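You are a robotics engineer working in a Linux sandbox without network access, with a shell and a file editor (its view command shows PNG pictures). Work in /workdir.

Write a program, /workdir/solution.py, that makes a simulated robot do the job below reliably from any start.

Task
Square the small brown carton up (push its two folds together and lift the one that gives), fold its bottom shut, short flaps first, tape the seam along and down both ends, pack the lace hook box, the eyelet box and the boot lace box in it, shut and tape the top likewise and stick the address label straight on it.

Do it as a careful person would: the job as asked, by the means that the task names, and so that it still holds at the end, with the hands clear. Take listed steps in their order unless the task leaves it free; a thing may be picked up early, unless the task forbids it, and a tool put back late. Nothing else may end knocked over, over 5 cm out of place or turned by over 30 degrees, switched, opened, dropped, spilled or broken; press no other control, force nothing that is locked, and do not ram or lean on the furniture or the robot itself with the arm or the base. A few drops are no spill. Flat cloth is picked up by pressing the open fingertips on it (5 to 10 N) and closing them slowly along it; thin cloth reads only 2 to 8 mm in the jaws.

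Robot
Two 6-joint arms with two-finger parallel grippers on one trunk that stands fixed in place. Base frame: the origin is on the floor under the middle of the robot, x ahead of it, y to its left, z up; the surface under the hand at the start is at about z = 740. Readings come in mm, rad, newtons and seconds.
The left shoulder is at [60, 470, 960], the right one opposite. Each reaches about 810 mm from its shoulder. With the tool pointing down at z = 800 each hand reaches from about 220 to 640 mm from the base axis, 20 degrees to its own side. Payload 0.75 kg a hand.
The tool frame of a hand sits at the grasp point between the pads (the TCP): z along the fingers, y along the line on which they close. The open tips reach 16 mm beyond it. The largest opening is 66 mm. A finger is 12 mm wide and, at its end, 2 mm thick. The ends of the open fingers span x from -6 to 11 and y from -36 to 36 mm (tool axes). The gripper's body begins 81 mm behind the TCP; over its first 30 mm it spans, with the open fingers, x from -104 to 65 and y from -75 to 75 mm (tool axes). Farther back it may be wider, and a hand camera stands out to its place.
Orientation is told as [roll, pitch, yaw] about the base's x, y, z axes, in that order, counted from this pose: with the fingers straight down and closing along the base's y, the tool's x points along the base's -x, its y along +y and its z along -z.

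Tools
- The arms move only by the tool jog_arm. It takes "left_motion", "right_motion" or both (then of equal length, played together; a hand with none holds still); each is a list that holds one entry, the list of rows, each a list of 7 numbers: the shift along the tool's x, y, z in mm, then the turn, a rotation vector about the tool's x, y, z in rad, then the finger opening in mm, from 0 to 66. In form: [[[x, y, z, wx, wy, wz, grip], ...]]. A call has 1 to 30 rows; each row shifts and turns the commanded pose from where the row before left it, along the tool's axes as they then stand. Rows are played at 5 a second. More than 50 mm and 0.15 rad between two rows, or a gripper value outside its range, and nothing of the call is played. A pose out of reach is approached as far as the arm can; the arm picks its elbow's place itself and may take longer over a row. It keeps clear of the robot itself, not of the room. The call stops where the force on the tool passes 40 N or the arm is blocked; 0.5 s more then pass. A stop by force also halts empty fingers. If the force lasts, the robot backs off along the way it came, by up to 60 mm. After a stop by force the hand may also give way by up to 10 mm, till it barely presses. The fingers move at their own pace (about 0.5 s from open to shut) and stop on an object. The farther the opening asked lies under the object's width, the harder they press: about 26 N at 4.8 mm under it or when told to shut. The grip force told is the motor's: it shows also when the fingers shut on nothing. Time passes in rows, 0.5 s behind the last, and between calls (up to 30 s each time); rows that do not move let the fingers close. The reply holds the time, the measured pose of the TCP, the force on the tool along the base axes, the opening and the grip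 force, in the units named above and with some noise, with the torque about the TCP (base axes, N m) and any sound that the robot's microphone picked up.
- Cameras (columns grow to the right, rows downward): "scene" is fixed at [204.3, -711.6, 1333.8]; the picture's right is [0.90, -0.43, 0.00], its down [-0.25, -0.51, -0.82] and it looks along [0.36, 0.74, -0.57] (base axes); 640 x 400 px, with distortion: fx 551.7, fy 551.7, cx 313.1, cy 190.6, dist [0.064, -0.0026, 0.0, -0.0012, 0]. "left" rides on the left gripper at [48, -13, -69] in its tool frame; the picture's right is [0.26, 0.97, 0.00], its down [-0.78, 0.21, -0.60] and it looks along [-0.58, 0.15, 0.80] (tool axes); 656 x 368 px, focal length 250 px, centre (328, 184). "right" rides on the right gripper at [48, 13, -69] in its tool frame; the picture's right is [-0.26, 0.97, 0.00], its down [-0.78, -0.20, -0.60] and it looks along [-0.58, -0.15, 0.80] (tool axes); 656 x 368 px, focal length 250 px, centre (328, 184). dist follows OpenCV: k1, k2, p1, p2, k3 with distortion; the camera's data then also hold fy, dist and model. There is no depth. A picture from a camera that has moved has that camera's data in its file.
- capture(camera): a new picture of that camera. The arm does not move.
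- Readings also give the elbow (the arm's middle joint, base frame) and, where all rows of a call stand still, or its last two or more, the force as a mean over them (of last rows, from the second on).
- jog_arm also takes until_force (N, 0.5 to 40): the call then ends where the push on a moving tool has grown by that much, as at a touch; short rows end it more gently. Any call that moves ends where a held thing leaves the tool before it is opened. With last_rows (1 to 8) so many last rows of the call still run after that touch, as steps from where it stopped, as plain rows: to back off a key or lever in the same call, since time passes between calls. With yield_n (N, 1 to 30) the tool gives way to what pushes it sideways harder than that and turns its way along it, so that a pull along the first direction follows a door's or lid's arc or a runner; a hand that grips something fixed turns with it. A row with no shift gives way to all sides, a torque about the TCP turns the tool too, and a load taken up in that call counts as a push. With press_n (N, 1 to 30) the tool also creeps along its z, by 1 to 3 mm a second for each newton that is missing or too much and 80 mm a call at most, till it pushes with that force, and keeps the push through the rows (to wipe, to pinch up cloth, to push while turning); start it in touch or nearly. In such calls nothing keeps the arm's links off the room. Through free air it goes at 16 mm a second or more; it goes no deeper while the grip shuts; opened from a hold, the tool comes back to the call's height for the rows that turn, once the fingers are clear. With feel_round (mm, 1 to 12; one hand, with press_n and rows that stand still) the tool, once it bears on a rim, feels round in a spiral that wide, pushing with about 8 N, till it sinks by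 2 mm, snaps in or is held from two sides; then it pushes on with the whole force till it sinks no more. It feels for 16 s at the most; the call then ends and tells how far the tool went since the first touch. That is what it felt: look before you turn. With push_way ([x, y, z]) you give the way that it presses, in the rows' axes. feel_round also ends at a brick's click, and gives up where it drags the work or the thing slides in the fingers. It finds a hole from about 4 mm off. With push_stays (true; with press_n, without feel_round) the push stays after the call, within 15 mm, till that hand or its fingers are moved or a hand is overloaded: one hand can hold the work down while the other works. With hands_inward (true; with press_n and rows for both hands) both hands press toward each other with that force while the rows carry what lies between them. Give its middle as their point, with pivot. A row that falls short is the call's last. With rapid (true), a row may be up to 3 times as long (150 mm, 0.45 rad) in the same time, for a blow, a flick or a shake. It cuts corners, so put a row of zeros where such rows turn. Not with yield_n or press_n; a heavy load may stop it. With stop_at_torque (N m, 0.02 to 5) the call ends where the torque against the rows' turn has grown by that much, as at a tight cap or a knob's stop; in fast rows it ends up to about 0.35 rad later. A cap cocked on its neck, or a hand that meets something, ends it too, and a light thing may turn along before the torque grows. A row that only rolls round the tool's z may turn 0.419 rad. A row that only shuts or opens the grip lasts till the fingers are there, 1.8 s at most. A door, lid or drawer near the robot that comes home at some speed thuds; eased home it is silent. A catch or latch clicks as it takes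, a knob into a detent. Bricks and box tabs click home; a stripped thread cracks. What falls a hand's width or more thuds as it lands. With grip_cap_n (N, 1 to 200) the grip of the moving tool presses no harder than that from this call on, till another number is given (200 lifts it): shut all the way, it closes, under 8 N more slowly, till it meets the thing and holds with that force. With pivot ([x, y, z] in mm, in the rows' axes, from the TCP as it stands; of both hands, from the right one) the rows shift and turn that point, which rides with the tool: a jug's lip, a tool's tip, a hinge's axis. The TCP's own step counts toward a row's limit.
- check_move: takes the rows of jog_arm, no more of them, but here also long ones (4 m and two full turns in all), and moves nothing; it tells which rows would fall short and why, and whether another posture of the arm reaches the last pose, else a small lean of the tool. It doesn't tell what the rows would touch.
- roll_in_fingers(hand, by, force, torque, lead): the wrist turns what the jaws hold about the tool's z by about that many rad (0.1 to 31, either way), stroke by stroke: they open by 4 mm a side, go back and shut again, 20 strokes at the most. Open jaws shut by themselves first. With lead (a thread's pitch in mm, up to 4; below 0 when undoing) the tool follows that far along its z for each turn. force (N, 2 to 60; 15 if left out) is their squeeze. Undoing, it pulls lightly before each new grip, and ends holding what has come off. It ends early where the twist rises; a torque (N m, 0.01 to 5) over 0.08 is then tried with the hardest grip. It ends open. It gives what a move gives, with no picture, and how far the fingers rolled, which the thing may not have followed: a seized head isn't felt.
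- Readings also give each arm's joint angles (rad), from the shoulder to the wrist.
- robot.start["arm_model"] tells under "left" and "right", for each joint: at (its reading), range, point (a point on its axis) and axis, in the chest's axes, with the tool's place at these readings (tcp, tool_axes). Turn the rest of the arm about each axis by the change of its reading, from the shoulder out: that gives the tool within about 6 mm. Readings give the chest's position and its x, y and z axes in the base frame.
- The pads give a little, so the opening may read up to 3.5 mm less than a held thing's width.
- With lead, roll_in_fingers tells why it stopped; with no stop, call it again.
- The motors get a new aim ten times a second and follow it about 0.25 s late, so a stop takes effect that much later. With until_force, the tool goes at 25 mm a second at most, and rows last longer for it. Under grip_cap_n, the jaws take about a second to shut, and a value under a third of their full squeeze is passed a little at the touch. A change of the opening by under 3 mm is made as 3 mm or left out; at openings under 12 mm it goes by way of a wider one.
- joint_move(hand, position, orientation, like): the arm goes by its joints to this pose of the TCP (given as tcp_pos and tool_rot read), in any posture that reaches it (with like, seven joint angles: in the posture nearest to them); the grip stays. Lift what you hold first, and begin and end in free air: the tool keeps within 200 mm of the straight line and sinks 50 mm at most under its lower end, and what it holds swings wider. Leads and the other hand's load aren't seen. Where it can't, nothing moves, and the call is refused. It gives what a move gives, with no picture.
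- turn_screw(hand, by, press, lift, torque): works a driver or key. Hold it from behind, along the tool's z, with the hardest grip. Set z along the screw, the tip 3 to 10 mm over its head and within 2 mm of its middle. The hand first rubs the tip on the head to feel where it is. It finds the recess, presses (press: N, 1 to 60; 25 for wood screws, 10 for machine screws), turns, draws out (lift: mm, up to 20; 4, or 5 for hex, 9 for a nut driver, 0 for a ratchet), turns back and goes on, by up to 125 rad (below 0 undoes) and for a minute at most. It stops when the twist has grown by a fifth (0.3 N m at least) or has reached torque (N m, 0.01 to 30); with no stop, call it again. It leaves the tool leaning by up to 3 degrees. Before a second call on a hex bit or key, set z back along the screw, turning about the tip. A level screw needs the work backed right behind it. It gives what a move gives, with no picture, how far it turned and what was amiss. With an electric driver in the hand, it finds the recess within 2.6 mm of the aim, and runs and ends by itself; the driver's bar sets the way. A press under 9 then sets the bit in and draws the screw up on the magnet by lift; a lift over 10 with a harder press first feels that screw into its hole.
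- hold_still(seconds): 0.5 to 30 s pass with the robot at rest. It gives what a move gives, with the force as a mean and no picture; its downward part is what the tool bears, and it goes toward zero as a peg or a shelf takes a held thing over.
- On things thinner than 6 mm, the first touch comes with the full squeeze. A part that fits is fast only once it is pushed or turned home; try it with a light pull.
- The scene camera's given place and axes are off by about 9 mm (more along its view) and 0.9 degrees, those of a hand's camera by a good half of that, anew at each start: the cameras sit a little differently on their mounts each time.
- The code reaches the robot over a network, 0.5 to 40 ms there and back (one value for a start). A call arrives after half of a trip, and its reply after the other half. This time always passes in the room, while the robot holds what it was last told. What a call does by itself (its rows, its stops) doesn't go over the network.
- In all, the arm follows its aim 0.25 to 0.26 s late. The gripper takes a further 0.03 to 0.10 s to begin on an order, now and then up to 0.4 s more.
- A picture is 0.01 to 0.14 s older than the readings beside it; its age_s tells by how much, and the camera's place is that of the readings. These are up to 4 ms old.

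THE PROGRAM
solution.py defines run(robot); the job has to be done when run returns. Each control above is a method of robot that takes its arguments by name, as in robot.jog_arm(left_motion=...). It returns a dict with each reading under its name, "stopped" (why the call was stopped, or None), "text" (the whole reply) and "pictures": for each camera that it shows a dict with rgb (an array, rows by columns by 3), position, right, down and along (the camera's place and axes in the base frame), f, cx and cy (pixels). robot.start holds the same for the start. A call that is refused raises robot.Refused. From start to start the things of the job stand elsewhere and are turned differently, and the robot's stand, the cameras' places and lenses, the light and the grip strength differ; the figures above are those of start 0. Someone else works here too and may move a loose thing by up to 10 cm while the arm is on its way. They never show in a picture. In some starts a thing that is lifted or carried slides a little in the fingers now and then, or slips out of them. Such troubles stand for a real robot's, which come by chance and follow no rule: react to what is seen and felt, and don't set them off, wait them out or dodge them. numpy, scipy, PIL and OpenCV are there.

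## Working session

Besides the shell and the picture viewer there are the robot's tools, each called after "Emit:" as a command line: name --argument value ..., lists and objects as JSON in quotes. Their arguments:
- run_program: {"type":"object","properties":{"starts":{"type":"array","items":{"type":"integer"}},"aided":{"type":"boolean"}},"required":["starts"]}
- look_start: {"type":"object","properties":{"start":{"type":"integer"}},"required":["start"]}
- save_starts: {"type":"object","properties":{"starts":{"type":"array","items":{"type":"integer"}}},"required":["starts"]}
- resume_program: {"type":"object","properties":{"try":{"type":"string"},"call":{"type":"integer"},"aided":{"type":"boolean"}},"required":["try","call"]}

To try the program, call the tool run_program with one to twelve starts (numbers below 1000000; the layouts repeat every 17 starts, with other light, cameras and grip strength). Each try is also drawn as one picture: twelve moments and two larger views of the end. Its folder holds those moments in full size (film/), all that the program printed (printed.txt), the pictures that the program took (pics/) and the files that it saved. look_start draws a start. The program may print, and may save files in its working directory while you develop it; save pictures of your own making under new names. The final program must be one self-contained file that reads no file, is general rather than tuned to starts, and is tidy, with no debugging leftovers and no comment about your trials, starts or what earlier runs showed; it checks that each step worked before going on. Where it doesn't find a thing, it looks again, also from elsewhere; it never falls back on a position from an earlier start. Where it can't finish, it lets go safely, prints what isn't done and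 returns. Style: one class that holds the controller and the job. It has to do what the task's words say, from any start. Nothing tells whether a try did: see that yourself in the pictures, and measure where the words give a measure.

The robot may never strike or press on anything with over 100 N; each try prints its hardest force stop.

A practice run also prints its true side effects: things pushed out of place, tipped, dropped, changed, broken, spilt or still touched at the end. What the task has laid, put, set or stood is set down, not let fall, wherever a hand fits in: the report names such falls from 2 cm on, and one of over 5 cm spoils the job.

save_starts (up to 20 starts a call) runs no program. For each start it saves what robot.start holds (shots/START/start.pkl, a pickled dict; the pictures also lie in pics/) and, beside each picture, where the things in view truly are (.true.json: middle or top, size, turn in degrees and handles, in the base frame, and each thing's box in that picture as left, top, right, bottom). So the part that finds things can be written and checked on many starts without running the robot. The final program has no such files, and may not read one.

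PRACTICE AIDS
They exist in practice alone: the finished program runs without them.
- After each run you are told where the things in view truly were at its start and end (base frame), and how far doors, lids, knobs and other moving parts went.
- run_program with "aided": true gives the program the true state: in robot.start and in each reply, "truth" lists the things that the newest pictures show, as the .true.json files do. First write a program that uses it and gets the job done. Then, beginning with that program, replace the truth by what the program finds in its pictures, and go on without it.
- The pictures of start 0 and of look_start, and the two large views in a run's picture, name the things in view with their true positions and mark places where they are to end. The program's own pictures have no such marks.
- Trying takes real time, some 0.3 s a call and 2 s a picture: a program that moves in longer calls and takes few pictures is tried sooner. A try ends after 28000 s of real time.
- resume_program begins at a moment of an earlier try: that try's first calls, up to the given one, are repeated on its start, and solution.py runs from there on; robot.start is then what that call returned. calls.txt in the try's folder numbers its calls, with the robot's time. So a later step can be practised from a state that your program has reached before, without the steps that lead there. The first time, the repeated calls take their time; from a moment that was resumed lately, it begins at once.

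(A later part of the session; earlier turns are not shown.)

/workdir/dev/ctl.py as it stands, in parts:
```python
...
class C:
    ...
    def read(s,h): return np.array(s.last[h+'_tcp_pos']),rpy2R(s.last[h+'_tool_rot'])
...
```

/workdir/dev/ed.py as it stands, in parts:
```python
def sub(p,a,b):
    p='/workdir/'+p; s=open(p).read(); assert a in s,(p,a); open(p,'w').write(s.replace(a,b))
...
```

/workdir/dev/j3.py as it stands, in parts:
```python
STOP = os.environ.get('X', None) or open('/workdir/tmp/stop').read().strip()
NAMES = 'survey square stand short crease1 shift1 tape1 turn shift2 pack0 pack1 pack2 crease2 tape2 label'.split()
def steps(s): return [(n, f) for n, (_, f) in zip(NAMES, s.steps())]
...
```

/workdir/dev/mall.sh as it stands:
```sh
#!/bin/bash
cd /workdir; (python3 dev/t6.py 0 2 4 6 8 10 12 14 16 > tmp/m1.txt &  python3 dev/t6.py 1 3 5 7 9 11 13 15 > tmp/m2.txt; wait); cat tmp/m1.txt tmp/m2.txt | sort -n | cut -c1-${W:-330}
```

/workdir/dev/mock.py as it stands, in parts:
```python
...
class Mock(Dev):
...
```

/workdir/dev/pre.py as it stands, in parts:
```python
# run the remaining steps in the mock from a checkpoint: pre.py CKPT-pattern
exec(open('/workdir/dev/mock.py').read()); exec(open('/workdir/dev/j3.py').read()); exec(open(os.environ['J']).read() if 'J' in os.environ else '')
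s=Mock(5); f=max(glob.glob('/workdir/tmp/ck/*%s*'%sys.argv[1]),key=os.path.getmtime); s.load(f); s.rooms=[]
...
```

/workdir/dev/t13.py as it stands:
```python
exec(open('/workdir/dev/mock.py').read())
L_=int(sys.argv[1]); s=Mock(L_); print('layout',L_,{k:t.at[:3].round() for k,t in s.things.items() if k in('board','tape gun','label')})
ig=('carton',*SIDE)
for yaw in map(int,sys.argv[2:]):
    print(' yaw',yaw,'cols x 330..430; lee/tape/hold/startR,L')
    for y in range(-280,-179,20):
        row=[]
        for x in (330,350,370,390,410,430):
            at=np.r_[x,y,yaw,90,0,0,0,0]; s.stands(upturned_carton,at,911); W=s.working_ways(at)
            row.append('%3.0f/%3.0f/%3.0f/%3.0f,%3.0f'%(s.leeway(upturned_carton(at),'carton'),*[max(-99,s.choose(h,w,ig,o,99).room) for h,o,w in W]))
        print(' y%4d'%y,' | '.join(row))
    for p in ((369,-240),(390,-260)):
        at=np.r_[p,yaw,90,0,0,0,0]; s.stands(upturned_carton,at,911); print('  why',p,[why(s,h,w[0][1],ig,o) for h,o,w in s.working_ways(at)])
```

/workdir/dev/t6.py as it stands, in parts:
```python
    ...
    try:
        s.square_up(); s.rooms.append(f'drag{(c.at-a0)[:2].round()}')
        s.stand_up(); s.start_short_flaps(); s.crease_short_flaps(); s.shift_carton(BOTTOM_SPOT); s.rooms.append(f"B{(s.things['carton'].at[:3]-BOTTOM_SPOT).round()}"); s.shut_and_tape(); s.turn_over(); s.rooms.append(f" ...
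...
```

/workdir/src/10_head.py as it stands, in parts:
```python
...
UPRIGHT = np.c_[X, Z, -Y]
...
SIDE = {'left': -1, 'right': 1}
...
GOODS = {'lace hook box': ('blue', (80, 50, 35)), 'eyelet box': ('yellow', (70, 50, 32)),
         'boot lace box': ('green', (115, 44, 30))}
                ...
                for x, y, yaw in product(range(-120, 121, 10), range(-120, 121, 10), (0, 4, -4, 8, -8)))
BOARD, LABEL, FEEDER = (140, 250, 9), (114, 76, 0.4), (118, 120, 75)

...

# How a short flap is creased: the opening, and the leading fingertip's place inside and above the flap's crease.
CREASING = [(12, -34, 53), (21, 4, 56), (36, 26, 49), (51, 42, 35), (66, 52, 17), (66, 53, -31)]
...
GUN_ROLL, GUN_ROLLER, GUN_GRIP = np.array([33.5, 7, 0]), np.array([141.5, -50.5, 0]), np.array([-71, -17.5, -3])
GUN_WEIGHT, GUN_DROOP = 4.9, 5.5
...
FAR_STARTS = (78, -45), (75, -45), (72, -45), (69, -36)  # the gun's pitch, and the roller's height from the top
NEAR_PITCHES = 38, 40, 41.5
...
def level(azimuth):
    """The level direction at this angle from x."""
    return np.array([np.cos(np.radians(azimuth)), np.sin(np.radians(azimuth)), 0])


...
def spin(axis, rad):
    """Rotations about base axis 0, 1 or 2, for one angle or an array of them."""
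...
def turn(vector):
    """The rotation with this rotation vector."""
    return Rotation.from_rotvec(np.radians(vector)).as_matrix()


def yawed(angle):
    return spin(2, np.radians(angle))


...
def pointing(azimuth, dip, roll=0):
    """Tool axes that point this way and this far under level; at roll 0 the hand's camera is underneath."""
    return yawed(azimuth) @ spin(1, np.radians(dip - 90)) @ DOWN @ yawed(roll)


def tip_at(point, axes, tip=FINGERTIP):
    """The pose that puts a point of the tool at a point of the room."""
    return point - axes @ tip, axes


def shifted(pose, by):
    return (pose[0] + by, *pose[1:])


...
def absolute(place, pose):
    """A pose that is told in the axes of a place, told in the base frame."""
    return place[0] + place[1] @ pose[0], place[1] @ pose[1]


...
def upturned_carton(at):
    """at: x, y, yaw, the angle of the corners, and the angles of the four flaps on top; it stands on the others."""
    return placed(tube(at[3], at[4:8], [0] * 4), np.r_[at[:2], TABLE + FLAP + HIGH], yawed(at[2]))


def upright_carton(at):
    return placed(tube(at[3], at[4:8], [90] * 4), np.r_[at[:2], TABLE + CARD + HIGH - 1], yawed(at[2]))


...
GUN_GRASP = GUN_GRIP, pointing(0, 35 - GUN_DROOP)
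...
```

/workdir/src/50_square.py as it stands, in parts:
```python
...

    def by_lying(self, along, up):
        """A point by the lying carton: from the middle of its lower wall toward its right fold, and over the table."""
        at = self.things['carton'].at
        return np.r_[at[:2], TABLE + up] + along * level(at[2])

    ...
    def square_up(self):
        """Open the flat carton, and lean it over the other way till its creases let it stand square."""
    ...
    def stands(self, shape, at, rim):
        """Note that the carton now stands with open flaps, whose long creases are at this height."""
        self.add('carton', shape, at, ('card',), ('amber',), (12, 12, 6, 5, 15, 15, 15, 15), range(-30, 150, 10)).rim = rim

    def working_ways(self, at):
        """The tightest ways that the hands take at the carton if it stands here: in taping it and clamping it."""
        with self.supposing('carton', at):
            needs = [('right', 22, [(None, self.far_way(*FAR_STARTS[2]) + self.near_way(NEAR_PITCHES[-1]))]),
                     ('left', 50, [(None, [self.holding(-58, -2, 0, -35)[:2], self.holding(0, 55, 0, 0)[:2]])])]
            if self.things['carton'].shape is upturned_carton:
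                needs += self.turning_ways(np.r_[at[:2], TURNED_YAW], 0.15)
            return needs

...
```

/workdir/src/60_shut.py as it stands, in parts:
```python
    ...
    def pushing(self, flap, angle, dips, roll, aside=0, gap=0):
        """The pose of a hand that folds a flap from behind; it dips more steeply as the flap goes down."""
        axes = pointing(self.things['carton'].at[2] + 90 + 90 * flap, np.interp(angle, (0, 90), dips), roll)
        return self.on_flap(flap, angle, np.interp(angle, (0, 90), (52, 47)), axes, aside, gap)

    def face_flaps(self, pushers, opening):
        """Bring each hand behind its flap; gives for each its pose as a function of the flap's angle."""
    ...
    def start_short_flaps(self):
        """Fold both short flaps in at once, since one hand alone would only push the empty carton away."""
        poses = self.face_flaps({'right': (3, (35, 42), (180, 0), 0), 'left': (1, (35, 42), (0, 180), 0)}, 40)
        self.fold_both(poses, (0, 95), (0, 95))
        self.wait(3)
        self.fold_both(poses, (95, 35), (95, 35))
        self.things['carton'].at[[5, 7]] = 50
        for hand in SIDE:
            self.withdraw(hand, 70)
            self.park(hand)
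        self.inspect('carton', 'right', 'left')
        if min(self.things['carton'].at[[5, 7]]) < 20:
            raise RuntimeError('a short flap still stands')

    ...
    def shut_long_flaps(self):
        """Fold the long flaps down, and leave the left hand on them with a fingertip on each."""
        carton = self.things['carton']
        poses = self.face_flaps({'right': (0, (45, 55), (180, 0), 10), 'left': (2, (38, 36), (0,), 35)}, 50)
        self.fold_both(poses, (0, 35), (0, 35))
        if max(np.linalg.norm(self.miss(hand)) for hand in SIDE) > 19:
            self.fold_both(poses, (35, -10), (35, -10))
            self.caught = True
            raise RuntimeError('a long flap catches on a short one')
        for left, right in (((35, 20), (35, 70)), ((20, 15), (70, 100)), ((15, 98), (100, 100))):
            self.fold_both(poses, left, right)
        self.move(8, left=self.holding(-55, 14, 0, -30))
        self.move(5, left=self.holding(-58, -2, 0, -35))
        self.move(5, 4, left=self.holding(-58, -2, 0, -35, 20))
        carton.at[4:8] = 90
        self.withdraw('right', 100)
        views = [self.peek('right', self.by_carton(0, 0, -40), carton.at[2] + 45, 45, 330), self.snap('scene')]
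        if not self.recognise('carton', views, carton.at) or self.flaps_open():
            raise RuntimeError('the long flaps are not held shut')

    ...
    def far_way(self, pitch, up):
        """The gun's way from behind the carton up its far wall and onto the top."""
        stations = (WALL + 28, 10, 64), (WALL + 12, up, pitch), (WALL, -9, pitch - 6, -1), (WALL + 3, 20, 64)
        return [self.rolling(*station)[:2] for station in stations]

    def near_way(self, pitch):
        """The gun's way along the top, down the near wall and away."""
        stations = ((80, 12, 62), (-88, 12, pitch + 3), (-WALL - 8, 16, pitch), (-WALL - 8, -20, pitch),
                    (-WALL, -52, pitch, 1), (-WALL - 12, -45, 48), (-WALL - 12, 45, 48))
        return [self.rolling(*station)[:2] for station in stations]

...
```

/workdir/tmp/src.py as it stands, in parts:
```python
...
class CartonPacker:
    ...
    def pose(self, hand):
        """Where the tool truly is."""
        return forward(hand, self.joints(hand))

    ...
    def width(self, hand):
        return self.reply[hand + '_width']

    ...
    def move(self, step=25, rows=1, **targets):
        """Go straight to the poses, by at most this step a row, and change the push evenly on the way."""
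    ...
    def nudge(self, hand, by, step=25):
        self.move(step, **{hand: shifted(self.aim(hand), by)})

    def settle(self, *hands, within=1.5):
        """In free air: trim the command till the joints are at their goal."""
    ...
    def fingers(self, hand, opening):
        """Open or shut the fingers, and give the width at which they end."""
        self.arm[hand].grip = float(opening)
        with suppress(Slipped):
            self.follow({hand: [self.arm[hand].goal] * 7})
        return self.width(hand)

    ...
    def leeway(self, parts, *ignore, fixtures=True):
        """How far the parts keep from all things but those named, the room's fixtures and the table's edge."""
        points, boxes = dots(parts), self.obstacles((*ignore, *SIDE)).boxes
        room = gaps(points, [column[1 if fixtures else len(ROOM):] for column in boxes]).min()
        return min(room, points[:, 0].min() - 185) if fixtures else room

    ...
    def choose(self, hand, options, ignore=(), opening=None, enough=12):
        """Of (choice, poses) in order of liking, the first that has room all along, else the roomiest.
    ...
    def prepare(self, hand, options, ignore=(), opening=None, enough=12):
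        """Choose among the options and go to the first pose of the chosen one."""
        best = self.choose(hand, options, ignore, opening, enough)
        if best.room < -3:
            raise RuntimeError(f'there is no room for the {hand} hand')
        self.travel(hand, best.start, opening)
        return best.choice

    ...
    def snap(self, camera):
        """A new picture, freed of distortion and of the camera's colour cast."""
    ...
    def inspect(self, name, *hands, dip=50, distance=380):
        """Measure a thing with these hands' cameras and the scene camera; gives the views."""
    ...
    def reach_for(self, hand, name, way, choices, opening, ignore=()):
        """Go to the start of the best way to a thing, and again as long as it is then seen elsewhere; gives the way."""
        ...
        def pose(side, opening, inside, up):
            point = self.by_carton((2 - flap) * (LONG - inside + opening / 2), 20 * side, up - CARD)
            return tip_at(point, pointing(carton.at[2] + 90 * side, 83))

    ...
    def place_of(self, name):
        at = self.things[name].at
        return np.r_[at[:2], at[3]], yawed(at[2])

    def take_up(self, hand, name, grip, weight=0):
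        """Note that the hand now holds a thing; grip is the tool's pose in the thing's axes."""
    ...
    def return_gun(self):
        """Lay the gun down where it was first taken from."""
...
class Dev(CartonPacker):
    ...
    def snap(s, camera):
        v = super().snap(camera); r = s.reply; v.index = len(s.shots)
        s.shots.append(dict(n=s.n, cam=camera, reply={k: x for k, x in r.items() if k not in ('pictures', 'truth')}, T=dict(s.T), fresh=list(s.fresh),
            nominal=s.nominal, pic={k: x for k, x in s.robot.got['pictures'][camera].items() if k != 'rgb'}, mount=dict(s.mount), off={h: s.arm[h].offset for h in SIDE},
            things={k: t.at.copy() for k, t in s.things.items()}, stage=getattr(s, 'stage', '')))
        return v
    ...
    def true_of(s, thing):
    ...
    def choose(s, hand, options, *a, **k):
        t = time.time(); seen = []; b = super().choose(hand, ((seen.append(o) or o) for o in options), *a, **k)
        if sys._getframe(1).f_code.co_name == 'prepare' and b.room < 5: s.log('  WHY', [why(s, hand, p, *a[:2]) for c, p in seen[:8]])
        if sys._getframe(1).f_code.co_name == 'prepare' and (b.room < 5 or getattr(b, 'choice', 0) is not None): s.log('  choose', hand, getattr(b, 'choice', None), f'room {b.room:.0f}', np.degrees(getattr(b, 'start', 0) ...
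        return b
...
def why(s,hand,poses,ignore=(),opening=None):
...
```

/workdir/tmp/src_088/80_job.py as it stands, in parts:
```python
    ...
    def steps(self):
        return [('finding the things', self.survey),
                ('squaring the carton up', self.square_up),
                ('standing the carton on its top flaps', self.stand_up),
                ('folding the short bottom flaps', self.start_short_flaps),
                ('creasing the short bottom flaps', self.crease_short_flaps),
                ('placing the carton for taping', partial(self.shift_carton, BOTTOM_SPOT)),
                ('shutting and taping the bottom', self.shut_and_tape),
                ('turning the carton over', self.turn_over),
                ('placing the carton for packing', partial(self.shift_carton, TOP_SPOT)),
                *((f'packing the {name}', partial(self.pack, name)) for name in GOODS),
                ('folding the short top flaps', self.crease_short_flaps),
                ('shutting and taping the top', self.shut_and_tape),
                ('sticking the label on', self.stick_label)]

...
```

```bash
cd /workdir && grep -h "measure board" runs/08[5-8]_start*/log.txt | cut -c1-200; cat dev/j6.py | head -30; cat dev/pic.py
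```

```text
[100 212s]   measure board [27, 28, 26] from [340.7 184.1  -5.3 740. ] to [340.2 188.5  -4.5 740. ] sup 0.75 sh 0.51 TRUE [346.0, 185.0, 744.0] -95.0 tilt 0
[98 209s]   measure board [27, 28, 26] from [374.7 202.7  -4.5 740. ] to [371.8 198.   -3.8 740. ] sup 0.60 sh 0.50 TRUE [374.0, 202.0, 744.0] 87.0 tilt 0
[96 222s]   measure board [27, 28, 26] from [393.9 132.   -0.  740. ] to [393.3 132.7   0.5 740. ] sup 0.72 sh 0.46 TRUE [393.0, 135.0, 744.0] -90.0 tilt 0
[116 241s]   measure board [27, 28, 26] from [322.7 243.2  -3.8 740. ] to [323.2 247.2  -3.  740. ] sup 0.60 sh 0.46 TRUE [327.0, 245.0, 744.0] -94.0 tilt 0
[98 210s]   measure board [27, 28, 26] from [374.9 202.4  -5.  740. ] to [372.  198.1  -3.7 740. ] sup 0.69 sh 0.50 TRUE [374.0, 202.0, 744.0] 87.0 tilt 0
[96 222s]   measure board [27, 28, 26] from [393.7 131.4  -0.4 740. ] to [393.  131.9   0.5 740. ] sup 0.71 sh 0.46 TRUE [393.0, 135.0, 744.0] -90.0 tilt 0
[105 213s]   measure board [27, 28, 26] from [332.2 110.   -0.5 740. ] to [331.9 111.9   0.1 740. ] sup 0.62 sh 0.49 TRUE [328.0, 112.0, 744.0] -91.0 tilt 0
[107 212s]   measure board [27, 28, 26] from [343.6 242.   -5.  740. ] to [342.9 239.2  -4.9 740. ] sup 0.79 sh 0.50 TRUE [344.0, 239.0, 744.0] 86.0 tilt 0
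[97 213s]   measure board [27, 28, 26] from [319.5  97.1  -7.9 740. ] to [317.3  94.9  -8.4 740. ] sup 0.68 sh 0.48 TRUE [307.0, 98.0, 744.0] 83.0 tilt 0
[96 212s]   measure board [27, 28, 26] from [323.  243.2  -4.  740. ] to [323.4 246.9  -3.2 740. ] sup 0.64 sh 0.46 TRUE [327.0, 245.0, 744.0] -94.0 tilt 0
def gun1(s):
    s.inspect('tape gun', 'right', dip=70, distance=330); s.shut_long_flaps(); s.fetch_gun()
def gauge(s, tag):
    t = s.trace[-1]; q = t['q'] + s.arm['right'].offset; e = t['cmd'] - t['q'] - give('right', q, t['sense'], s.arm['right'].loads); r = s.roller()
    print(tag, r.split(' axle')[0].replace('ROLLER', '').replace('turned', ''), 'w', s.width('right'), f'tau6 {14 * e[5]:.2f}', 'T', np.round(np.array(s.reply['right_wrist_torque']) @ level(s.things['carton'].at[2] - 90), 2), 'F', np.round(np.array(s.reply['right_force']) @ level(s.things['carton'].at[2])), 'Lm', np.round(s.miss('left') @ level(s.things['carton'].at[2]), 1), s.heard.replace('heard: ', '').upper(), file=s.res); s.heard = ''
def exp(s):
    s.res = open('res.txt', 'w', buffering=1)
    ways = (((far, near), s.far_way(far) + s.near_way(near)) for near in NEAR_PITCHES for far in FAR_PITCHES)
    pitch, near = s.prepare('right', ways, ['carton', 'left']); pitch = 76
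    s.move(12, right=s.rolling(WALL + 12, -47, pitch)); s.settle('right'); gauge(s, 'free')
    for depth in list(range(0, 66, 5)) + [40, 20, 0, -10]:
        s.move(3, 2, right=s.rolling(WALL - depth, depth / 5 - 48, pitch + depth / 5)); gauge(s, depth)
    s.roll((WALL + 10, 20, 74), (82, 30, 68), step=8)
    for station in ((-64, 0, 14, -35), (-68, 68, 19, -35), (-40, 70, 25, 0), (0, 55, 20, 0)):
        s.move(12, left=s.holding(*station))
    s.move(6, left=s.holding(0, 55, 0, 0, 18))
    s.roll((-20, 70, 55), (-WALL - 12, 60, 42), (-WALL - 12, -40, 42), step=12); s.settle('right'); gauge(s, 'free')
    for depth in list(range(0, 56, 5)) + [30, 15, 0, -10]:
        s.move(3, 2, right=s.rolling(-WALL + depth, -40 + depth / 3, 42 - depth / 5)); gauge(s, depth)
def steps(s): return [('shift1', None), ('gun1', lambda: gun1(s)), ('exp', lambda: exp(s))]
CartonPacker.attempt = lambda s, t, f: (f(), True)[1]
import sys,glob,os
sys.path.insert(0,'/workdir/dev'); from sheet import sheet
# pic.py RUN cols scale idx...   (idx as in the log's measure lists)
d=glob.glob('/workdir/runs/'+sys.argv[1]+'*')[0]
F=sorted([f for f in glob.glob(d+'/pics/*.png') if not os.path.basename(f).startswith('000_')],key=lambda f:int(os.path.basename(f).split('_')[0]))
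sheet([F[int(i)] for i in sys.argv[4:]],'/workdir/tmp/v.png',int(sys.argv[2]),float(sys.argv[3]))
```

```bash
cd /workdir && cat > tmp/e.py <<'EOF'
exec(open('/workdir/dev/ed.py').read())
sub('src/50_square.py', """    def by_lying(self""", """    def push_board(self):
        \"\"\"Push the board a little to the left if it takes up the place where both hands can work on the carton.\"\"\"
        needed = upturned_carton(np.r_[RIGHTMOST_SPOT, 90, np.zeros(4)])
        if self.leeway(needed, *(set(self.things) - {'board'}), fixtures=False) > 0:
            return

        def way(dip):
            place = self.place_of('board')
            return [absolute(place, tip_at(np.array([0, along - BOARD[1] / 2, up]), pointing(90, dip)))
                    for along, up in ((-18, 110), (-18, 6), (BOARD_SHIFT - 4, 6), (BOARD_SHIFT - 20, 6))]

        above, before, end, clear = way(self.prepare('right', ((dip, way(dip)[:2]) for dip in (68, 76)), ['table'], 66))
        self.move(12, right=shifted(before, 12 * Z))
        self.settle('right')
        self.move(4, right=before)
        self.move(4, right=end)
        self.settle('right')
        self.move(8, right=clear)
        self.nudge('right', 110 * Z)
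        by = self.place_of('board')[1][:2, 1] * BOARD_SHIFT
        for name in ('board', *GOODS):
            self.things[name].at[:2] += by

    def by_lying(self""")
sub('src/10_head.py', "BOARD, LABEL, FEEDER =", "RIGHTMOST_SPOT, BOARD_SHIFT = (370, -200, 43), 38\nBOARD, LABEL, FEEDER =")
sub('src/80_job.py', "                ('squaring the carton up'", "                ('making room', self.push_board),\n                ('squaring the carton up'")
sub('dev/j3.py', "survey square", "survey room square")
sub('dev/t6.py', "s.square_up();", "s.push_board(); s.square_up();")
sub('dev/t13.py', "ig=('carton',*SIDE)", "ig=('carton',*SIDE); s.push_board()")
EOF
python3 tmp/e.py; python3 dev/t6.py 16 0; python3 dev/t13.py 16 35 43 | cut -c1-170
cat > dev/j7.py <<'EOF'
def droop(s):
    g = s.T['red tape gun']; c = np.array(g['centre'], float); d = np.array(g['handles'][0]) - c; P, R = s.pose('right'); G0 = R @ GUN_GRASP[1].T
    def f(w):
        G = turn(w) @ G0; y = np.radians(g['yaw'])
        return np.r_[(G @ [-93.4, -17.5, 0] - d) / .5, (np.degrees(np.arccos(np.clip(G[2, 2], -1, 1))) - g['tilt']) / .3, (G[1, 0] * np.cos(y) - G[0, 0] * np.sin(y)) / (.005 * np.hypot(G[0, 0], G[1, 0]) + 1e-3)]
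    w = least_squares(f, np.zeros(3)).x; G = turn(w) @ G0
    return f"turned {w @ G0} grip {(P - c) @ G - GUN_GRIP} roller {(c + G @ GUN_ROLLER - P) @ G0 - GUN_ROLLER + GUN_GRIP} tilt {g['tilt']}"
def shot(s, tag):
    v = s.snap('right'); print(tag, v.index, 'red tape gun' in s.fresh, droop(s), 'w', s.width('right'), file=s.res)
def exp(s):
    s.res = open('res.txt', 'w', buffering=1); arm = s.arm['right']
    s.inspect('tape gun', 'right', dip=70, distance=330); print('GUN', s.things['tape gun'].at, s.true_of(s.things['tape gun']), file=s.res)
    for dx, dz in ((0, 0), (4, 0), (-4, 0), (0, -4)):
        _, near, grasp, above = s.reach_for('right', 'tape gun', s.gun_way, [(35,)], 54)
        grasp = shifted(grasp, dx * level(s.things['tape gun'].at[2]) + dz * Z)
        s.move(right=near); s.settle('right'); s.move(10, right=grasp); s.settle('right'); shot(s, f'{dx} {dz} open')
        s.fingers('right', 0); shot(s, f'{dx} {dz} shut')
        s.gun_home = s.things['tape gun'].at; s.take_up('right', 'tape gun', GUN_GRASP, GUN_WEIGHT); arm.tip = (GUN_ROLLER - GUN_GRIP) @ arm.grasp[1]
        s.move(12, right=above); shot(s, f'{dx} {dz} lifted'); s.snap('scene')
        if dx == 0:
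            q = arm.goal
            try:
                s.prepare('right', [(None, [(np.array([x, y, 1130.]), yawed(a) @ spin(1, np.radians(70)) @ UPRIGHT @ GUN_GRASP[1])]) for x, y, a in ((420, -300, 35), (400, -250, 35), (380, -330, 35))])
                shot(s, f'{dx} {dz} upright'); s.snap('scene')
            except RuntimeError as e: print(e, file=s.res)
        s.return_gun()
J3 = steps
def steps(s):
    S = J3(s)[:4]
    return S + [('exp', lambda: exp(s))]
EOF
dev/b.sh dev/j3.py dev/j7.py; echo none > tmp/stop
```

```text
16 unreachable face_flapsleft @shut_and_tape>hold_shut>shut_long_flaps push_board:r2(carton#13/s11@5/6) drag[-67.   6.] B[  0. -10.  -8.] U[ 369. -190.   25.] T[-40. -30.   4.] face_flaps:l-inf(far@8/9) 705s cpu6
0 ok drag[-45. -27.] B[ 0. 20.  4.] U[ 379. -160.   29.] T[0. 0. 0.] 971s cpu14
layout 16 {'board': array([385.,  16.,  13.]), 'label': array([515., 200.,   0.]), 'tape gun': array([ 452., -581.,  -11.])}
 yaw 35 cols x 330..430; lee/tape/hold/startR,L
 y-280  20/-99/-99/ 10,  5 |  40/-99/-99/ 10, 11 |  60/-99/-99/ 10, 19 |  80/  8/-99/ 10, 33 |  85/ 32/-99/ 10, 42 |  66/ 31/-99/  7, 35
 y-260  21/-99/-99/ 10,  5 |  41/-99/-99/ 10, 11 |  60/-99/-99/ 10, 19 |  81/ 12/-99/ 10, 33 |  83/ 27/-99/ 12, 42 |  65/ 31/-99/  7, 29
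 y-240  23/-99/-99/ 18,  5 |  43/-99/-99/ 14, 11 |  55/-99/-99/ 17, 19 |  62/  9/-99/ 12, 33 |  64/ 25/-99/ 12, 37 |  68/ 31/-99/  7, 24
 y-220  20/-99/  2/ 30,  5 |  31/-99/-99/ 27, 11 |  38/ -2/-99/ 23, 19 |  43/ 11/-99/ 12, 33 |  44/ 27/-99/  7, 34 |  51/ 31/-99/  6, 22
 y-200  10/-99/ 26/ 30,  5 |  11/-99/ 23/ 30, 11 |  18/  5/  6/ 16, 19 |  24/ 17/-99/ 10, 33 |  25/ 32/-99/  7, 31 |  32/ 31/-99/ -1, 20
 y-180  -4/-99/ 15/ 30,  5 |  -4/  7/ 17/ 30, 11 |  -1/ 16/ 20/ 12, 19 |   3/ 27/ 22/ 10, 33 |   5/ 40/  3/  7, 34 |  10/ 27/-99/ -9, 24
  why (369, -240) ['joint4@20/31', 'far@0/7', 'table#0/s29@3/10', 'base#1/s9@3/8']
  why (390, -260) ['self/s20@24/31', 'far@0/7', 'table#0/s29@3/10', 'base#1/s9@3/8']
 yaw 43 cols x 330..430; lee/tape/hold/startR,L
 y-280  23/-99/-99/ 10,  3 |  43/-99/-99/ 10,  6 |  63/ -4/-99/ 10, 10 |  83/ 18/-99/  9, 13 |  89/ 34/-99/ -1, 23 |  69/ 25/-99/-99, 23
 y-260  23/-99/-99/ 12,  3 |  44/-99/-99/ 12,  6 |  64/  9/-99/ 10, 10 |  71/ 32/-99/  7, 13 |  77/ 40/-99/ -1, 23 |  68/ 25/-99/-99, 37
 y-240  22/-99/-99/ 12,  3 |  42/-99/-99/ 12,  6 |  50/ 20/-99/ 10, 10 |  51/ 40/-99/  7, 13 |  57/ 40/-99/ -4, 23 |  63/ 25/-99/-99, 37
 y-220  18/-99/  1/ 18,  3 |  24/  1/-99/ 10,  6 |  30/ 22/-99/ 10, 10 |  32/ 38/-99/  4, 13 |  38/ 40/-99/-11, 23 |  44/ 25/-99/-99, 37
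 y-200   0/-99/ 38/ 20,  3 |   5/  6/ 24/ 10,  6 |  11/ 21/  8/ 10, 10 |  12/ 37/-99/ -2, 13 |  18/ 40/-99/-17, 23 |  24/ 22/-99/-99, 36
 y-180  -4/ -3/ 29/ 20,  3 |  -4/  9/ 30/ 10,  6 |  -4/ 24/ 33/ 10, 10 |  -4/ 40/ 26/ -9, 13 |  -1/ 37/  8/-29, 23 |   5/  6/-99/-99, 34
  why (369, -240) ['joint4@20/31', 'far@0/7', 'table#0/s29@3/11', 'base#1/s9@3/8']
  why (390, -260) ['joint4@30/31', 'far@0/7', 'table#0/s29@3/11', 'base#1/s9@3/8']
```

```bash
cd /workdir && cat > tmp/e.py <<'EOF'
exec(open('/workdir/dev/ed.py').read())
sub('src/50_square.py', "((-18, 110), (-18, 6),", "((-14, 110), (-14, 6),")
sub('src/10_head.py', "# How a short flap is creased", """# How each hand folds a flap: which one, the hand's dip at first and at last, its rolls, and how far aside it is.
SHORT_PUSHERS = {'right': (3, (35, 42), (180, 0), 0), 'left': (1, (35, 42), (0, 180), 0)}
LONG_PUSHERS = {'right': (0, (45, 55), (180, 0), 10), 'left': (2, (38, 36), (0,), 35)}

# How a short flap is creased""")
sub('src/60_shut.py', "self.face_flaps({'right': (3, (35, 42), (180, 0), 0), 'left': (1, (35, 42), (0, 180), 0)}, 40)", "self.face_flaps(SHORT_PUSHERS, 40)")
sub('src/60_shut.py', "self.face_flaps({'right': (0, (45, 55), (180, 0), 10), 'left': (2, (38, 36), (0,), 35)}, 50)", "self.face_flaps(LONG_PUSHERS, 50)")
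sub('src/50_square.py', """            needs = [('right', 22, [(None, self.far_way(*FAR_STARTS[2]) + self.near_way(NEAR_PITCHES[-1]))]),
                     ('left', 50, [(None, [self.holding(-58, -2, 0, -35)[:2], self.holding(0, 55, 0, 0)[:2]])])]
""", """            flap, dips, (roll,), aside = LONG_PUSHERS['left']
            holding = self.pushing(flap, 100, dips, roll, aside), self.holding(-58, -2, 0, -35), self.holding(0, 55, 0, 0)
            needs = [('right', 22, [(None, self.far_way(*FAR_STARTS[2]) + self.near_way(NEAR_PITCHES[-1]))]),
                     ('left', 50, [(None, [pose[:2] for pose in holding])])]
""")
EOF
python3 tmp/e.py; cat > dev/t15.py <<'EOF'
exec(open('/workdir/dev/mock.py').read())
L_=int(sys.argv[1]); s=Mock(L_); ig=('carton',*SIDE); s.push_board()
for yaw in map(int,sys.argv[2:]):
    print(' yaw',yaw,'cols x 310..410; lee/tape/hold')
    for y in range(-220,-159,10):
        row=[]
        for x in (310,330,350,370,390,410):
            at=np.r_[x,y,yaw,90,0,0,0,0]; s.stands(upright_carton,at,843.5); W=s.working_ways(at)
            row.append('%3.0f/%3.0f/%3.0f'%(s.leeway(upright_carton(at),'carton'),*[max(-99,s.choose(h,w,ig,o,99).room) for h,o,w in W]))
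        print(' y%4d'%y,' | '.join(row))
    for p in ((350,-200),(370,-200)):
        at=np.r_[p,yaw,90,0,0,0,0]; s.stands(upright_carton,at,843.5); print('  why',p,[why(s,h,w[0][1],ig,o) for h,o,w in s.working_ways(at)])
EOF
python3 dev/t15.py 16 45 53; dev/b.sh dev/j3.py dev/j7.py
```

```text
 yaw 45 cols x 310..410; lee/tape/hold
 y-220   5/-43/ 13 |  18/-26/  6 |  23/-13/-99 |  25/  1/-99 |  32/ 18/-99 |  36/ 27/-99
 y-210   3/-48/ 13 |   8/-29/ 25 |  13/-10/ 12 |  15/  4/-99 |  22/ 20/-99 |  26/ 27/-99
 y-200   2/-50/ 13 |  -3/-31/ 17 |   2/-11/ 21 |   6/  8/ 15 |  11/ 23/-99 |  15/ 27/-99
 y-190   0/-49/  9 |  -3/-31/ 10 |  -3/-12/ 14 |  -2/  8/ 16 |   2/ 27/ 17 |   7/ 27/-99
 y-180  -2/-46/  3 |  -4/-29/  3 |  -3/-10/  6 |  -3/  9/  9 |  -3/ 29/ 11 |  -3/ 27/ 15
 y-170  -3/-41/ -3 | -10/-25/ -3 |  -9/ -8/ -0 |  -7/ 11/  3 |  -3/ 30/  5 |  -3/ 27/  8
 y-160  -3/-35/ -7 | -10/-21/ -9 | -10/ -4/ -6 | -11/ 14/ -2 | -10/ 33/ -1 |  -5/ 27/  2
  why (350, -200) ['self/s20@23/31', 'straight@8/13']
  why (370, -200) ['self/s26@24/31', 'joint1@6/13']
 yaw 53 cols x 310..410; lee/tape/hold
 y-220   7/-16/-99 |  14/ -3/-99 |  15/ 14/-99 |  22/ 31/-99 |  26/ 43/-99 |  29/ 23/-99
 y-210   6/-18/  8 |   4/ -4/  3 |   5/ 12/ -8 |  12/ 30/-99 |  16/ 43/-99 |  19/ 23/-99
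 y-200   9/-18/  8 |  -1/ -4/ 23 |  -3/ 12/ 20 |   1/ 30/  7 |   5/ 43/-99 |   9/ 23/-99
 y-190   6/-17/  8 |  -3/ -3/ 23 |  -3/ 13/ 32 |  -3/ 31/ 28 |  -3/ 43/ 10 |  -1/ 23/-99
 y-180  -3/-14/  8 |  -3/ -0/ 20 |  -7/ 15/ 23 |  -3/ 33/ 27 |  -3/ 43/ 29 |  -3/ 23/ 12
 y-170  -3/-11/  8 |  -3/  3/ 13 | -11/ 18/ 16 | -10/ 35/ 20 |  -6/ 43/ 22 |  -3/ 23/ 25
 y-160  -3/-11/  6 |  -3/  8/  7 | -11/ 22/  8 | -10/ 38/ 12 | -10/ 43/ 15 | -11/ 23/ 18
  why (350, -200) ['self/s26@24/31', 'joint1@0/13']
  why (370, -200) ['self/s26@24/31', 'joint1@6/13']
```

Emit:
run_program --starts '[16,8,4,7,27,12,11,19,20,23,26,32]' --aided true

```text
start 16: the program ran to its end; ended at 603 s after 359 calls; force stops 0; side effects: none; picture: runs/089_start16/film.png
truly, at the start (base frame, mm): small brown carton middle [407.0, -247.0, 742.0], turned -100.0 degrees; lace hook box middle [366.0, 99.0, 766.0], turned -77.0 degrees; small brown carton inside top [363.0, -239.0, 813.0], turned -100.0 degrees; eyelet box middle [385.0, 14.0, 765.0], turned -77.0 degrees; boot lace box middle [404.0, -68.0, 764.0], turned -77.0 degrees; address label middle [534.0, 87.0, 815.0], turned -91.0 degrees; small brown carton back wall middle [382.0, -384.0, 751.0], turned to 178.0 degrees (shut 90.0, open 0.0); small brown carton back top flap middle [467.0, -400.0, 751.0], turned to 0.0 degrees (shut 90.0, open 0.0); small brown carton right wall middle [376.0, -414.0, 744.0], turned to 2.0 degrees (shut 90.0, open 0.0); small brown carton right top flap middle [457.0, -429.0, 744.0], turned to -0.0 degrees (shut 90.0, open 0.0); goods board middle [385.0, 16.0, 744.0], turned -77.0 degrees; small brown carton front top flap middle [492.0, -262.0, 742.0], turned to 0.0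 degrees (shut 90.0, open 0.0); small brown carton left wall middle [412.0, -217.0, 748.0], turned to 2.0 degrees (shut 90.0, open 0.0); small brown carton back bottom flap middle [297.0, -369.0, 751.0], turned to 0.0 degrees (shut 90.0, open 0.0); small brown carton left top flap middle [493.0, -232.0, 748.0], turned to 0.0 degrees (shut 90.0, open 0.0); small brown carton right bottom flap middle [295.0, -399.0, 744.0], turned to -0.0 degrees (shut 90.0, open 0.0)
truly, at the end (base frame, mm): small brown carton middle [269.0, -185.0, 863.0], turned -95.0 degrees; small brown carton inside top [339.0, -191.0, 910.0], turned -95.0 degrees; boot lace box middle [402.0, -46.0, 764.0], turned -77.0 degrees; address label middle [534.0, 87.0, 815.0], turned -91.0 degrees; red tape gun middle [467.0, -582.0, 769.0], turned -12.0 degrees; small brown carton right wall middle [332.0, -288.0, 865.0], turned to 93.4 degrees (shut 90.0, open 0.0); small brown carton right top flap middle [336.0, -287.0, 782.0], turned to -0.0 degrees (shut 90.0, open 0.0); small brown carton right bottom flap middle [328.0, -289.0, 947.0], turned to -0.0 degrees (shut 90.0, open 0.0); orange t-shirt middle [456.0, -948.0, 784.0], its own corners (two of the hem, then the upper outer ends) [[550.0, -939.0, 744.0], [446.0, -967.0, 742.0], [537.0, -819.0, 752.0], [525.0, -1007.0, 741.0]], the middle of its top edge [346.0, -915.0, 744.0], 12% lying open; small brown carton back wall middle [413.0, -189.0, 869.0], turned to 86.6 degrees (shut 90.0, open 0.0); edge fence middle [543.0, 502.0, 769.0], turned -180.0 degrees; small brown carton back top flap middle [417.0, -188.0, 783.0], turned to -1.4 degrees (shut 90.0, open 0.0); small brown carton back bottom flap middle [412.0, -190.0, 955.0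], turned to -4.9 degrees (shut 90.0, open 0.0); striker plate middle [543.0, 564.0, 765.0], turned -180.0 degrees; small brown carton front top flap middle [274.0, -184.0, 777.0], turned to 0.9 degrees (shut 90.0, open 0.0); small brown carton front bottom flap middle [265.0, -185.0, 949.0], turned to 0.1 degrees (shut 90.0, open 0.0)
truly, parts that move: small brown carton back wall turns from 90 (shut) to 0 (open) degrees: 178 at the start, 45.3 to 178 on the way, 86.6 at the end; small brown carton back top flap turns from 90 (shut) to 0 (open) degrees: 0 at the start, -1.4 to 0.3 on the way, -1.4 at the end; small brown carton right wall turns from 90 (shut) to 0 (open) degrees: 2 at the start, 2 to 134.7 on the way, 93.4 at the end; small brown carton right top flap turns from 90 (shut) to 0 (open) degrees: -0 at the start, -0 to -0 on the way, -0 at the end; small brown carton front top flap turns from 90 (shut) to 0 (open) degrees: 0 at the start, 0 to 0.9 on the way, 0.9 at the end; small brown carton left wall turns from 90 (shut) to 0 (open) degrees: 2 at the start, 2 to 134.7 on the way, 93.4 at the end; small brown carton back bottom flap turns from 90 (shut) to 0 (open) degrees: 0 at the start, -19.8 to 0 on the way, -4.9 at the end; small brown carton left top flap turns from 90 (shut) to 0 (open) degrees: 0 at the start, 0 to 2 on the way, 1.4 at the end

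start 8: the program ran to its end; ended at 585 s after 349 calls; force stops 0; side effects: none; picture: runs/089_start8/film.png
truly, at the start (base frame, mm): small brown carton middle [395.0, -104.0, 742.0], turned -88.0 degrees; lace hook box middle [332.0, 330.0, 766.0], turned -94.0 degrees; small brown carton inside top [350.0, -105.0, 813.0], turned -88.0 degrees; eyelet box middle [327.0, 243.0, 765.0], turned -94.0 degrees; boot lace box middle [322.0, 160.0, 764.0], turned -94.0 degrees; address label middle [477.0, 167.0, 815.0], turned -108.0 degrees; goods board middle [327.0, 245.0, 744.0], turned -94.0 degrees; small brown carton left bottom flap middle [311.0, -77.0, 748.0], turned to 0.0 degrees (shut 90.0, open 0.0); small brown carton front bottom flap middle [308.0, -107.0, 742.0], turned to 0.0 degrees (shut 90.0, open 0.0); small brown carton left wall middle [394.0, -74.0, 748.0], turned to 2.0 degrees (shut 90.0, open 0.0); label feeder middle [502.0, 159.0, 777.0], turned -108.0 degrees; small brown carton back bottom flap middle [313.0, -247.0, 751.0], turned to 0.0 degrees (shut 90.0, open 0.0); small brown carton back wall middle [399.0, -244.0, 751.0], turned to 178.0 degrees (shut 90.0, open 0.0); small brown carton left top flap middle [476.0, -71.0, 748.0], turned to 0.0 degrees (shut 90.0, open 0.0); small brown carton front top flap middle [481.0, -101.0, 742.0], turned to 0.0 degrees (shut 90.0, open 0.0); small brown carton right bottom flap middle [318.0, -277.0, 744.0], turned to -0.0 degrees (shut 90.0, open 0.0)
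truly, at the end (base frame, mm): small brown carton middle [274.0, -157.0, 861.0], turned -87.0 degrees; lace hook box middle [332.0, 330.0, 766.0], turned -94.0 degrees; small brown carton inside top [346.0, -154.0, 906.0], turned -87.0 degrees; eyelet box middle [327.0, 243.0, 765.0], turned -94.0 degrees; address label middle [477.0, 167.0, 815.0], turned -108.0 degrees; red tape gun middle [488.0, -510.0, 769.0], turned 11.0 degrees; small brown carton right wall middle [350.0, -262.0, 861.0], turned to 84.6 degrees (shut 90.0, open 0.0); small brown carton right top flap middle [350.0, -262.0, 779.0], turned to 0.0 degrees (shut 90.0, open 0.0); small brown carton right bottom flap middle [350.0, -262.0, 944.0], turned to 0.0 degrees (shut 90.0, open 0.0); orange t-shirt middle [456.0, -848.0, 784.0], its own corners (two of the hem, then the upper outer ends) [[550.0, -839.0, 744.0], [446.0, -867.0, 742.0], [537.0, -719.0, 752.0], [525.0, -907.0, 741.0]], the middle of its top edge [346.0, -815.0, 744.0], 12% lying open; small brown carton back wall middle [417.0, -164.0, 861.0], turned to 95.4 degrees (shut 90.0, open 0.0); small brown carton back top flap middle [417.0, -164.0, 775.0], turned to 0.8 degrees (shut 90.0, open 0.0); small brown carton back bottom flap middle [419.0, -164.0, 948.0], turned to -2.7 degrees (shut 90.0, open 0.0); edge fence middle [543.0, 602.0, 769.0], turned -180.0 degrees; small brown carton front top flap middle [275.0, -157.0, 775.0], turned to 1.4 degrees (shut 90.0, open 0.0); small brown carton front bottom flap middle [274.0, -157.0, 948.0], turned to 0.1 degrees (shut 90.0, open 0.0)
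truly, parts that move: small brown carton left bottom flap turns from 90 (shut) to 0 (open) degrees: 0 at the start, 0 to 0 on the way, -0 at the end; small brown carton front bottom flap turns from 90 (shut) to 0 (open) degrees: 0 at the start, 0 to 0.1 on the way, 0.1 at the end; small brown carton left wall turns from 90 (shut) to 0 (open) degrees: 2 at the start, 2 to 133.9 on the way, 84.6 at the end; small brown carton back bottom flap turns from 90 (shut) to 0 (open) degrees: 0 at the start, -17.1 to 0 on the way, -2.7 at the end; small brown carton back wall turns from 90 (shut) to 0 (open) degrees: 178 at the start, 46.2 to 178 on the way, 95.4 at the end; small brown carton left top flap turns from 90 (shut) to 0 (open) degrees: 0 at the start, 0 to 0 on the way, -0 at the end; small brown carton front top flap turns from 90 (shut) to 0 (open) degrees: 0 at the start, 0 to 1.4 on the way, 1.4 at the end; small brown carton right bottom flap turns from 90 (shut) to 0 (open) degrees: -0 at the start, -0 to -0 on the way, 0 at the end

start 4: the program ran to its end; ended at 522 s after 298 calls; force stops 0; side effects: none; picture: runs/089_start4/film.png
truly, at the start (base frame, mm): small brown carton middle [396.0, -182.0, 742.0], turned -97.0 degrees; lace hook box middle [296.0, 14.0, 766.0], turned 83.0 degrees; small brown carton inside top [352.0, -177.0, 813.0], turned -97.0 degrees; eyelet box middle [308.0, 100.0, 765.0], turned 83.0 degrees; boot lace box middle [318.0, 183.0, 764.0], turned 83.0 degrees; address label middle [464.0, 111.0, 815.0], turned -105.0 degrees; small brown carton left wall middle [399.0, -152.0, 748.0], turned to 2.0 degrees (shut 90.0, open 0.0); goods board middle [307.0, 98.0, 744.0], turned 83.0 degrees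; small brown carton left bottom flap middle [318.0, -142.0, 748.0], turned to 0.0 degrees (shut 90.0, open 0.0); small brown carton front bottom flap middle [310.0, -172.0, 742.0], turned to 0.0 degrees (shut 90.0, open 0.0); label feeder middle [489.0, 104.0, 777.0], turned -105.0 degrees; small brown carton left top flap middle [481.0, -162.0, 748.0], turned to 0.0 degrees (shut 90.0, open 0.0); small brown carton front top flap middle [482.0, -192.0, 742.0], turned to 0.0 degrees (shut 90.0, open 0.0); small brown carton back wall middle [379.0, -321.0, 751.0], turned to 178.0 degrees (shut 90.0, open 0.0); small brown carton back bottom flap middle [294.0, -311.0, 751.0], turned to 0.0 degrees (shut 90.0, open 0.0); small brown carton back top flap middle [465.0, -331.0, 751.0], turned to 0.0 degrees (shut 90.0, open 0.0)
truly, at the end (base frame, mm): small brown carton middle [269.0, -158.0, 861.0], turned -87.0 degrees; lace hook box middle [295.0, 18.0, 766.0], turned 85.0 degrees; small brown carton inside top [340.0, -155.0, 906.0], turned -87.0 degrees; boot lace box middle [318.0, 184.0, 764.0], turned 83.0 degrees; address label middle [464.0, 111.0, 815.0], turned -105.0 degrees; red tape gun middle [413.0, -531.0, 769.0], turned 28.0 degrees; orange t-shirt middle [406.0, -903.0, 782.0], its own corners (two of the hem, then the upper outer ends) [[503.0, -889.0, 744.0], [395.0, -918.0, 742.0], [487.0, -766.0, 751.0], [476.0, -958.0, 741.0]], the middle of its top edge [295.0, -865.0, 744.0], 12% lying open; small brown carton right wall middle [345.0, -257.0, 861.0], turned to 89.7 degrees (shut 90.0, open 0.0); small brown carton right top flap middle [345.0, -257.0, 779.0], turned to 0.0 degrees (shut 90.0, open 0.0); small brown carton right bottom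 flap middle [345.0, -257.0, 944.0], turned to 0.0 degrees (shut 90.0, open 0.0); edge fence middle [493.0, 552.0, 769.0], turned -180.0 degrees; striker plate middle [493.0, 614.0, 765.0], turned -180.0 degrees; plate board middle [493.0, 618.0, 750.0], turned -90.0 degrees; small brown carton front top flap middle [270.0, -158.0, 775.0], turned to 1.3 degrees (shut 90.0, open 0.0)
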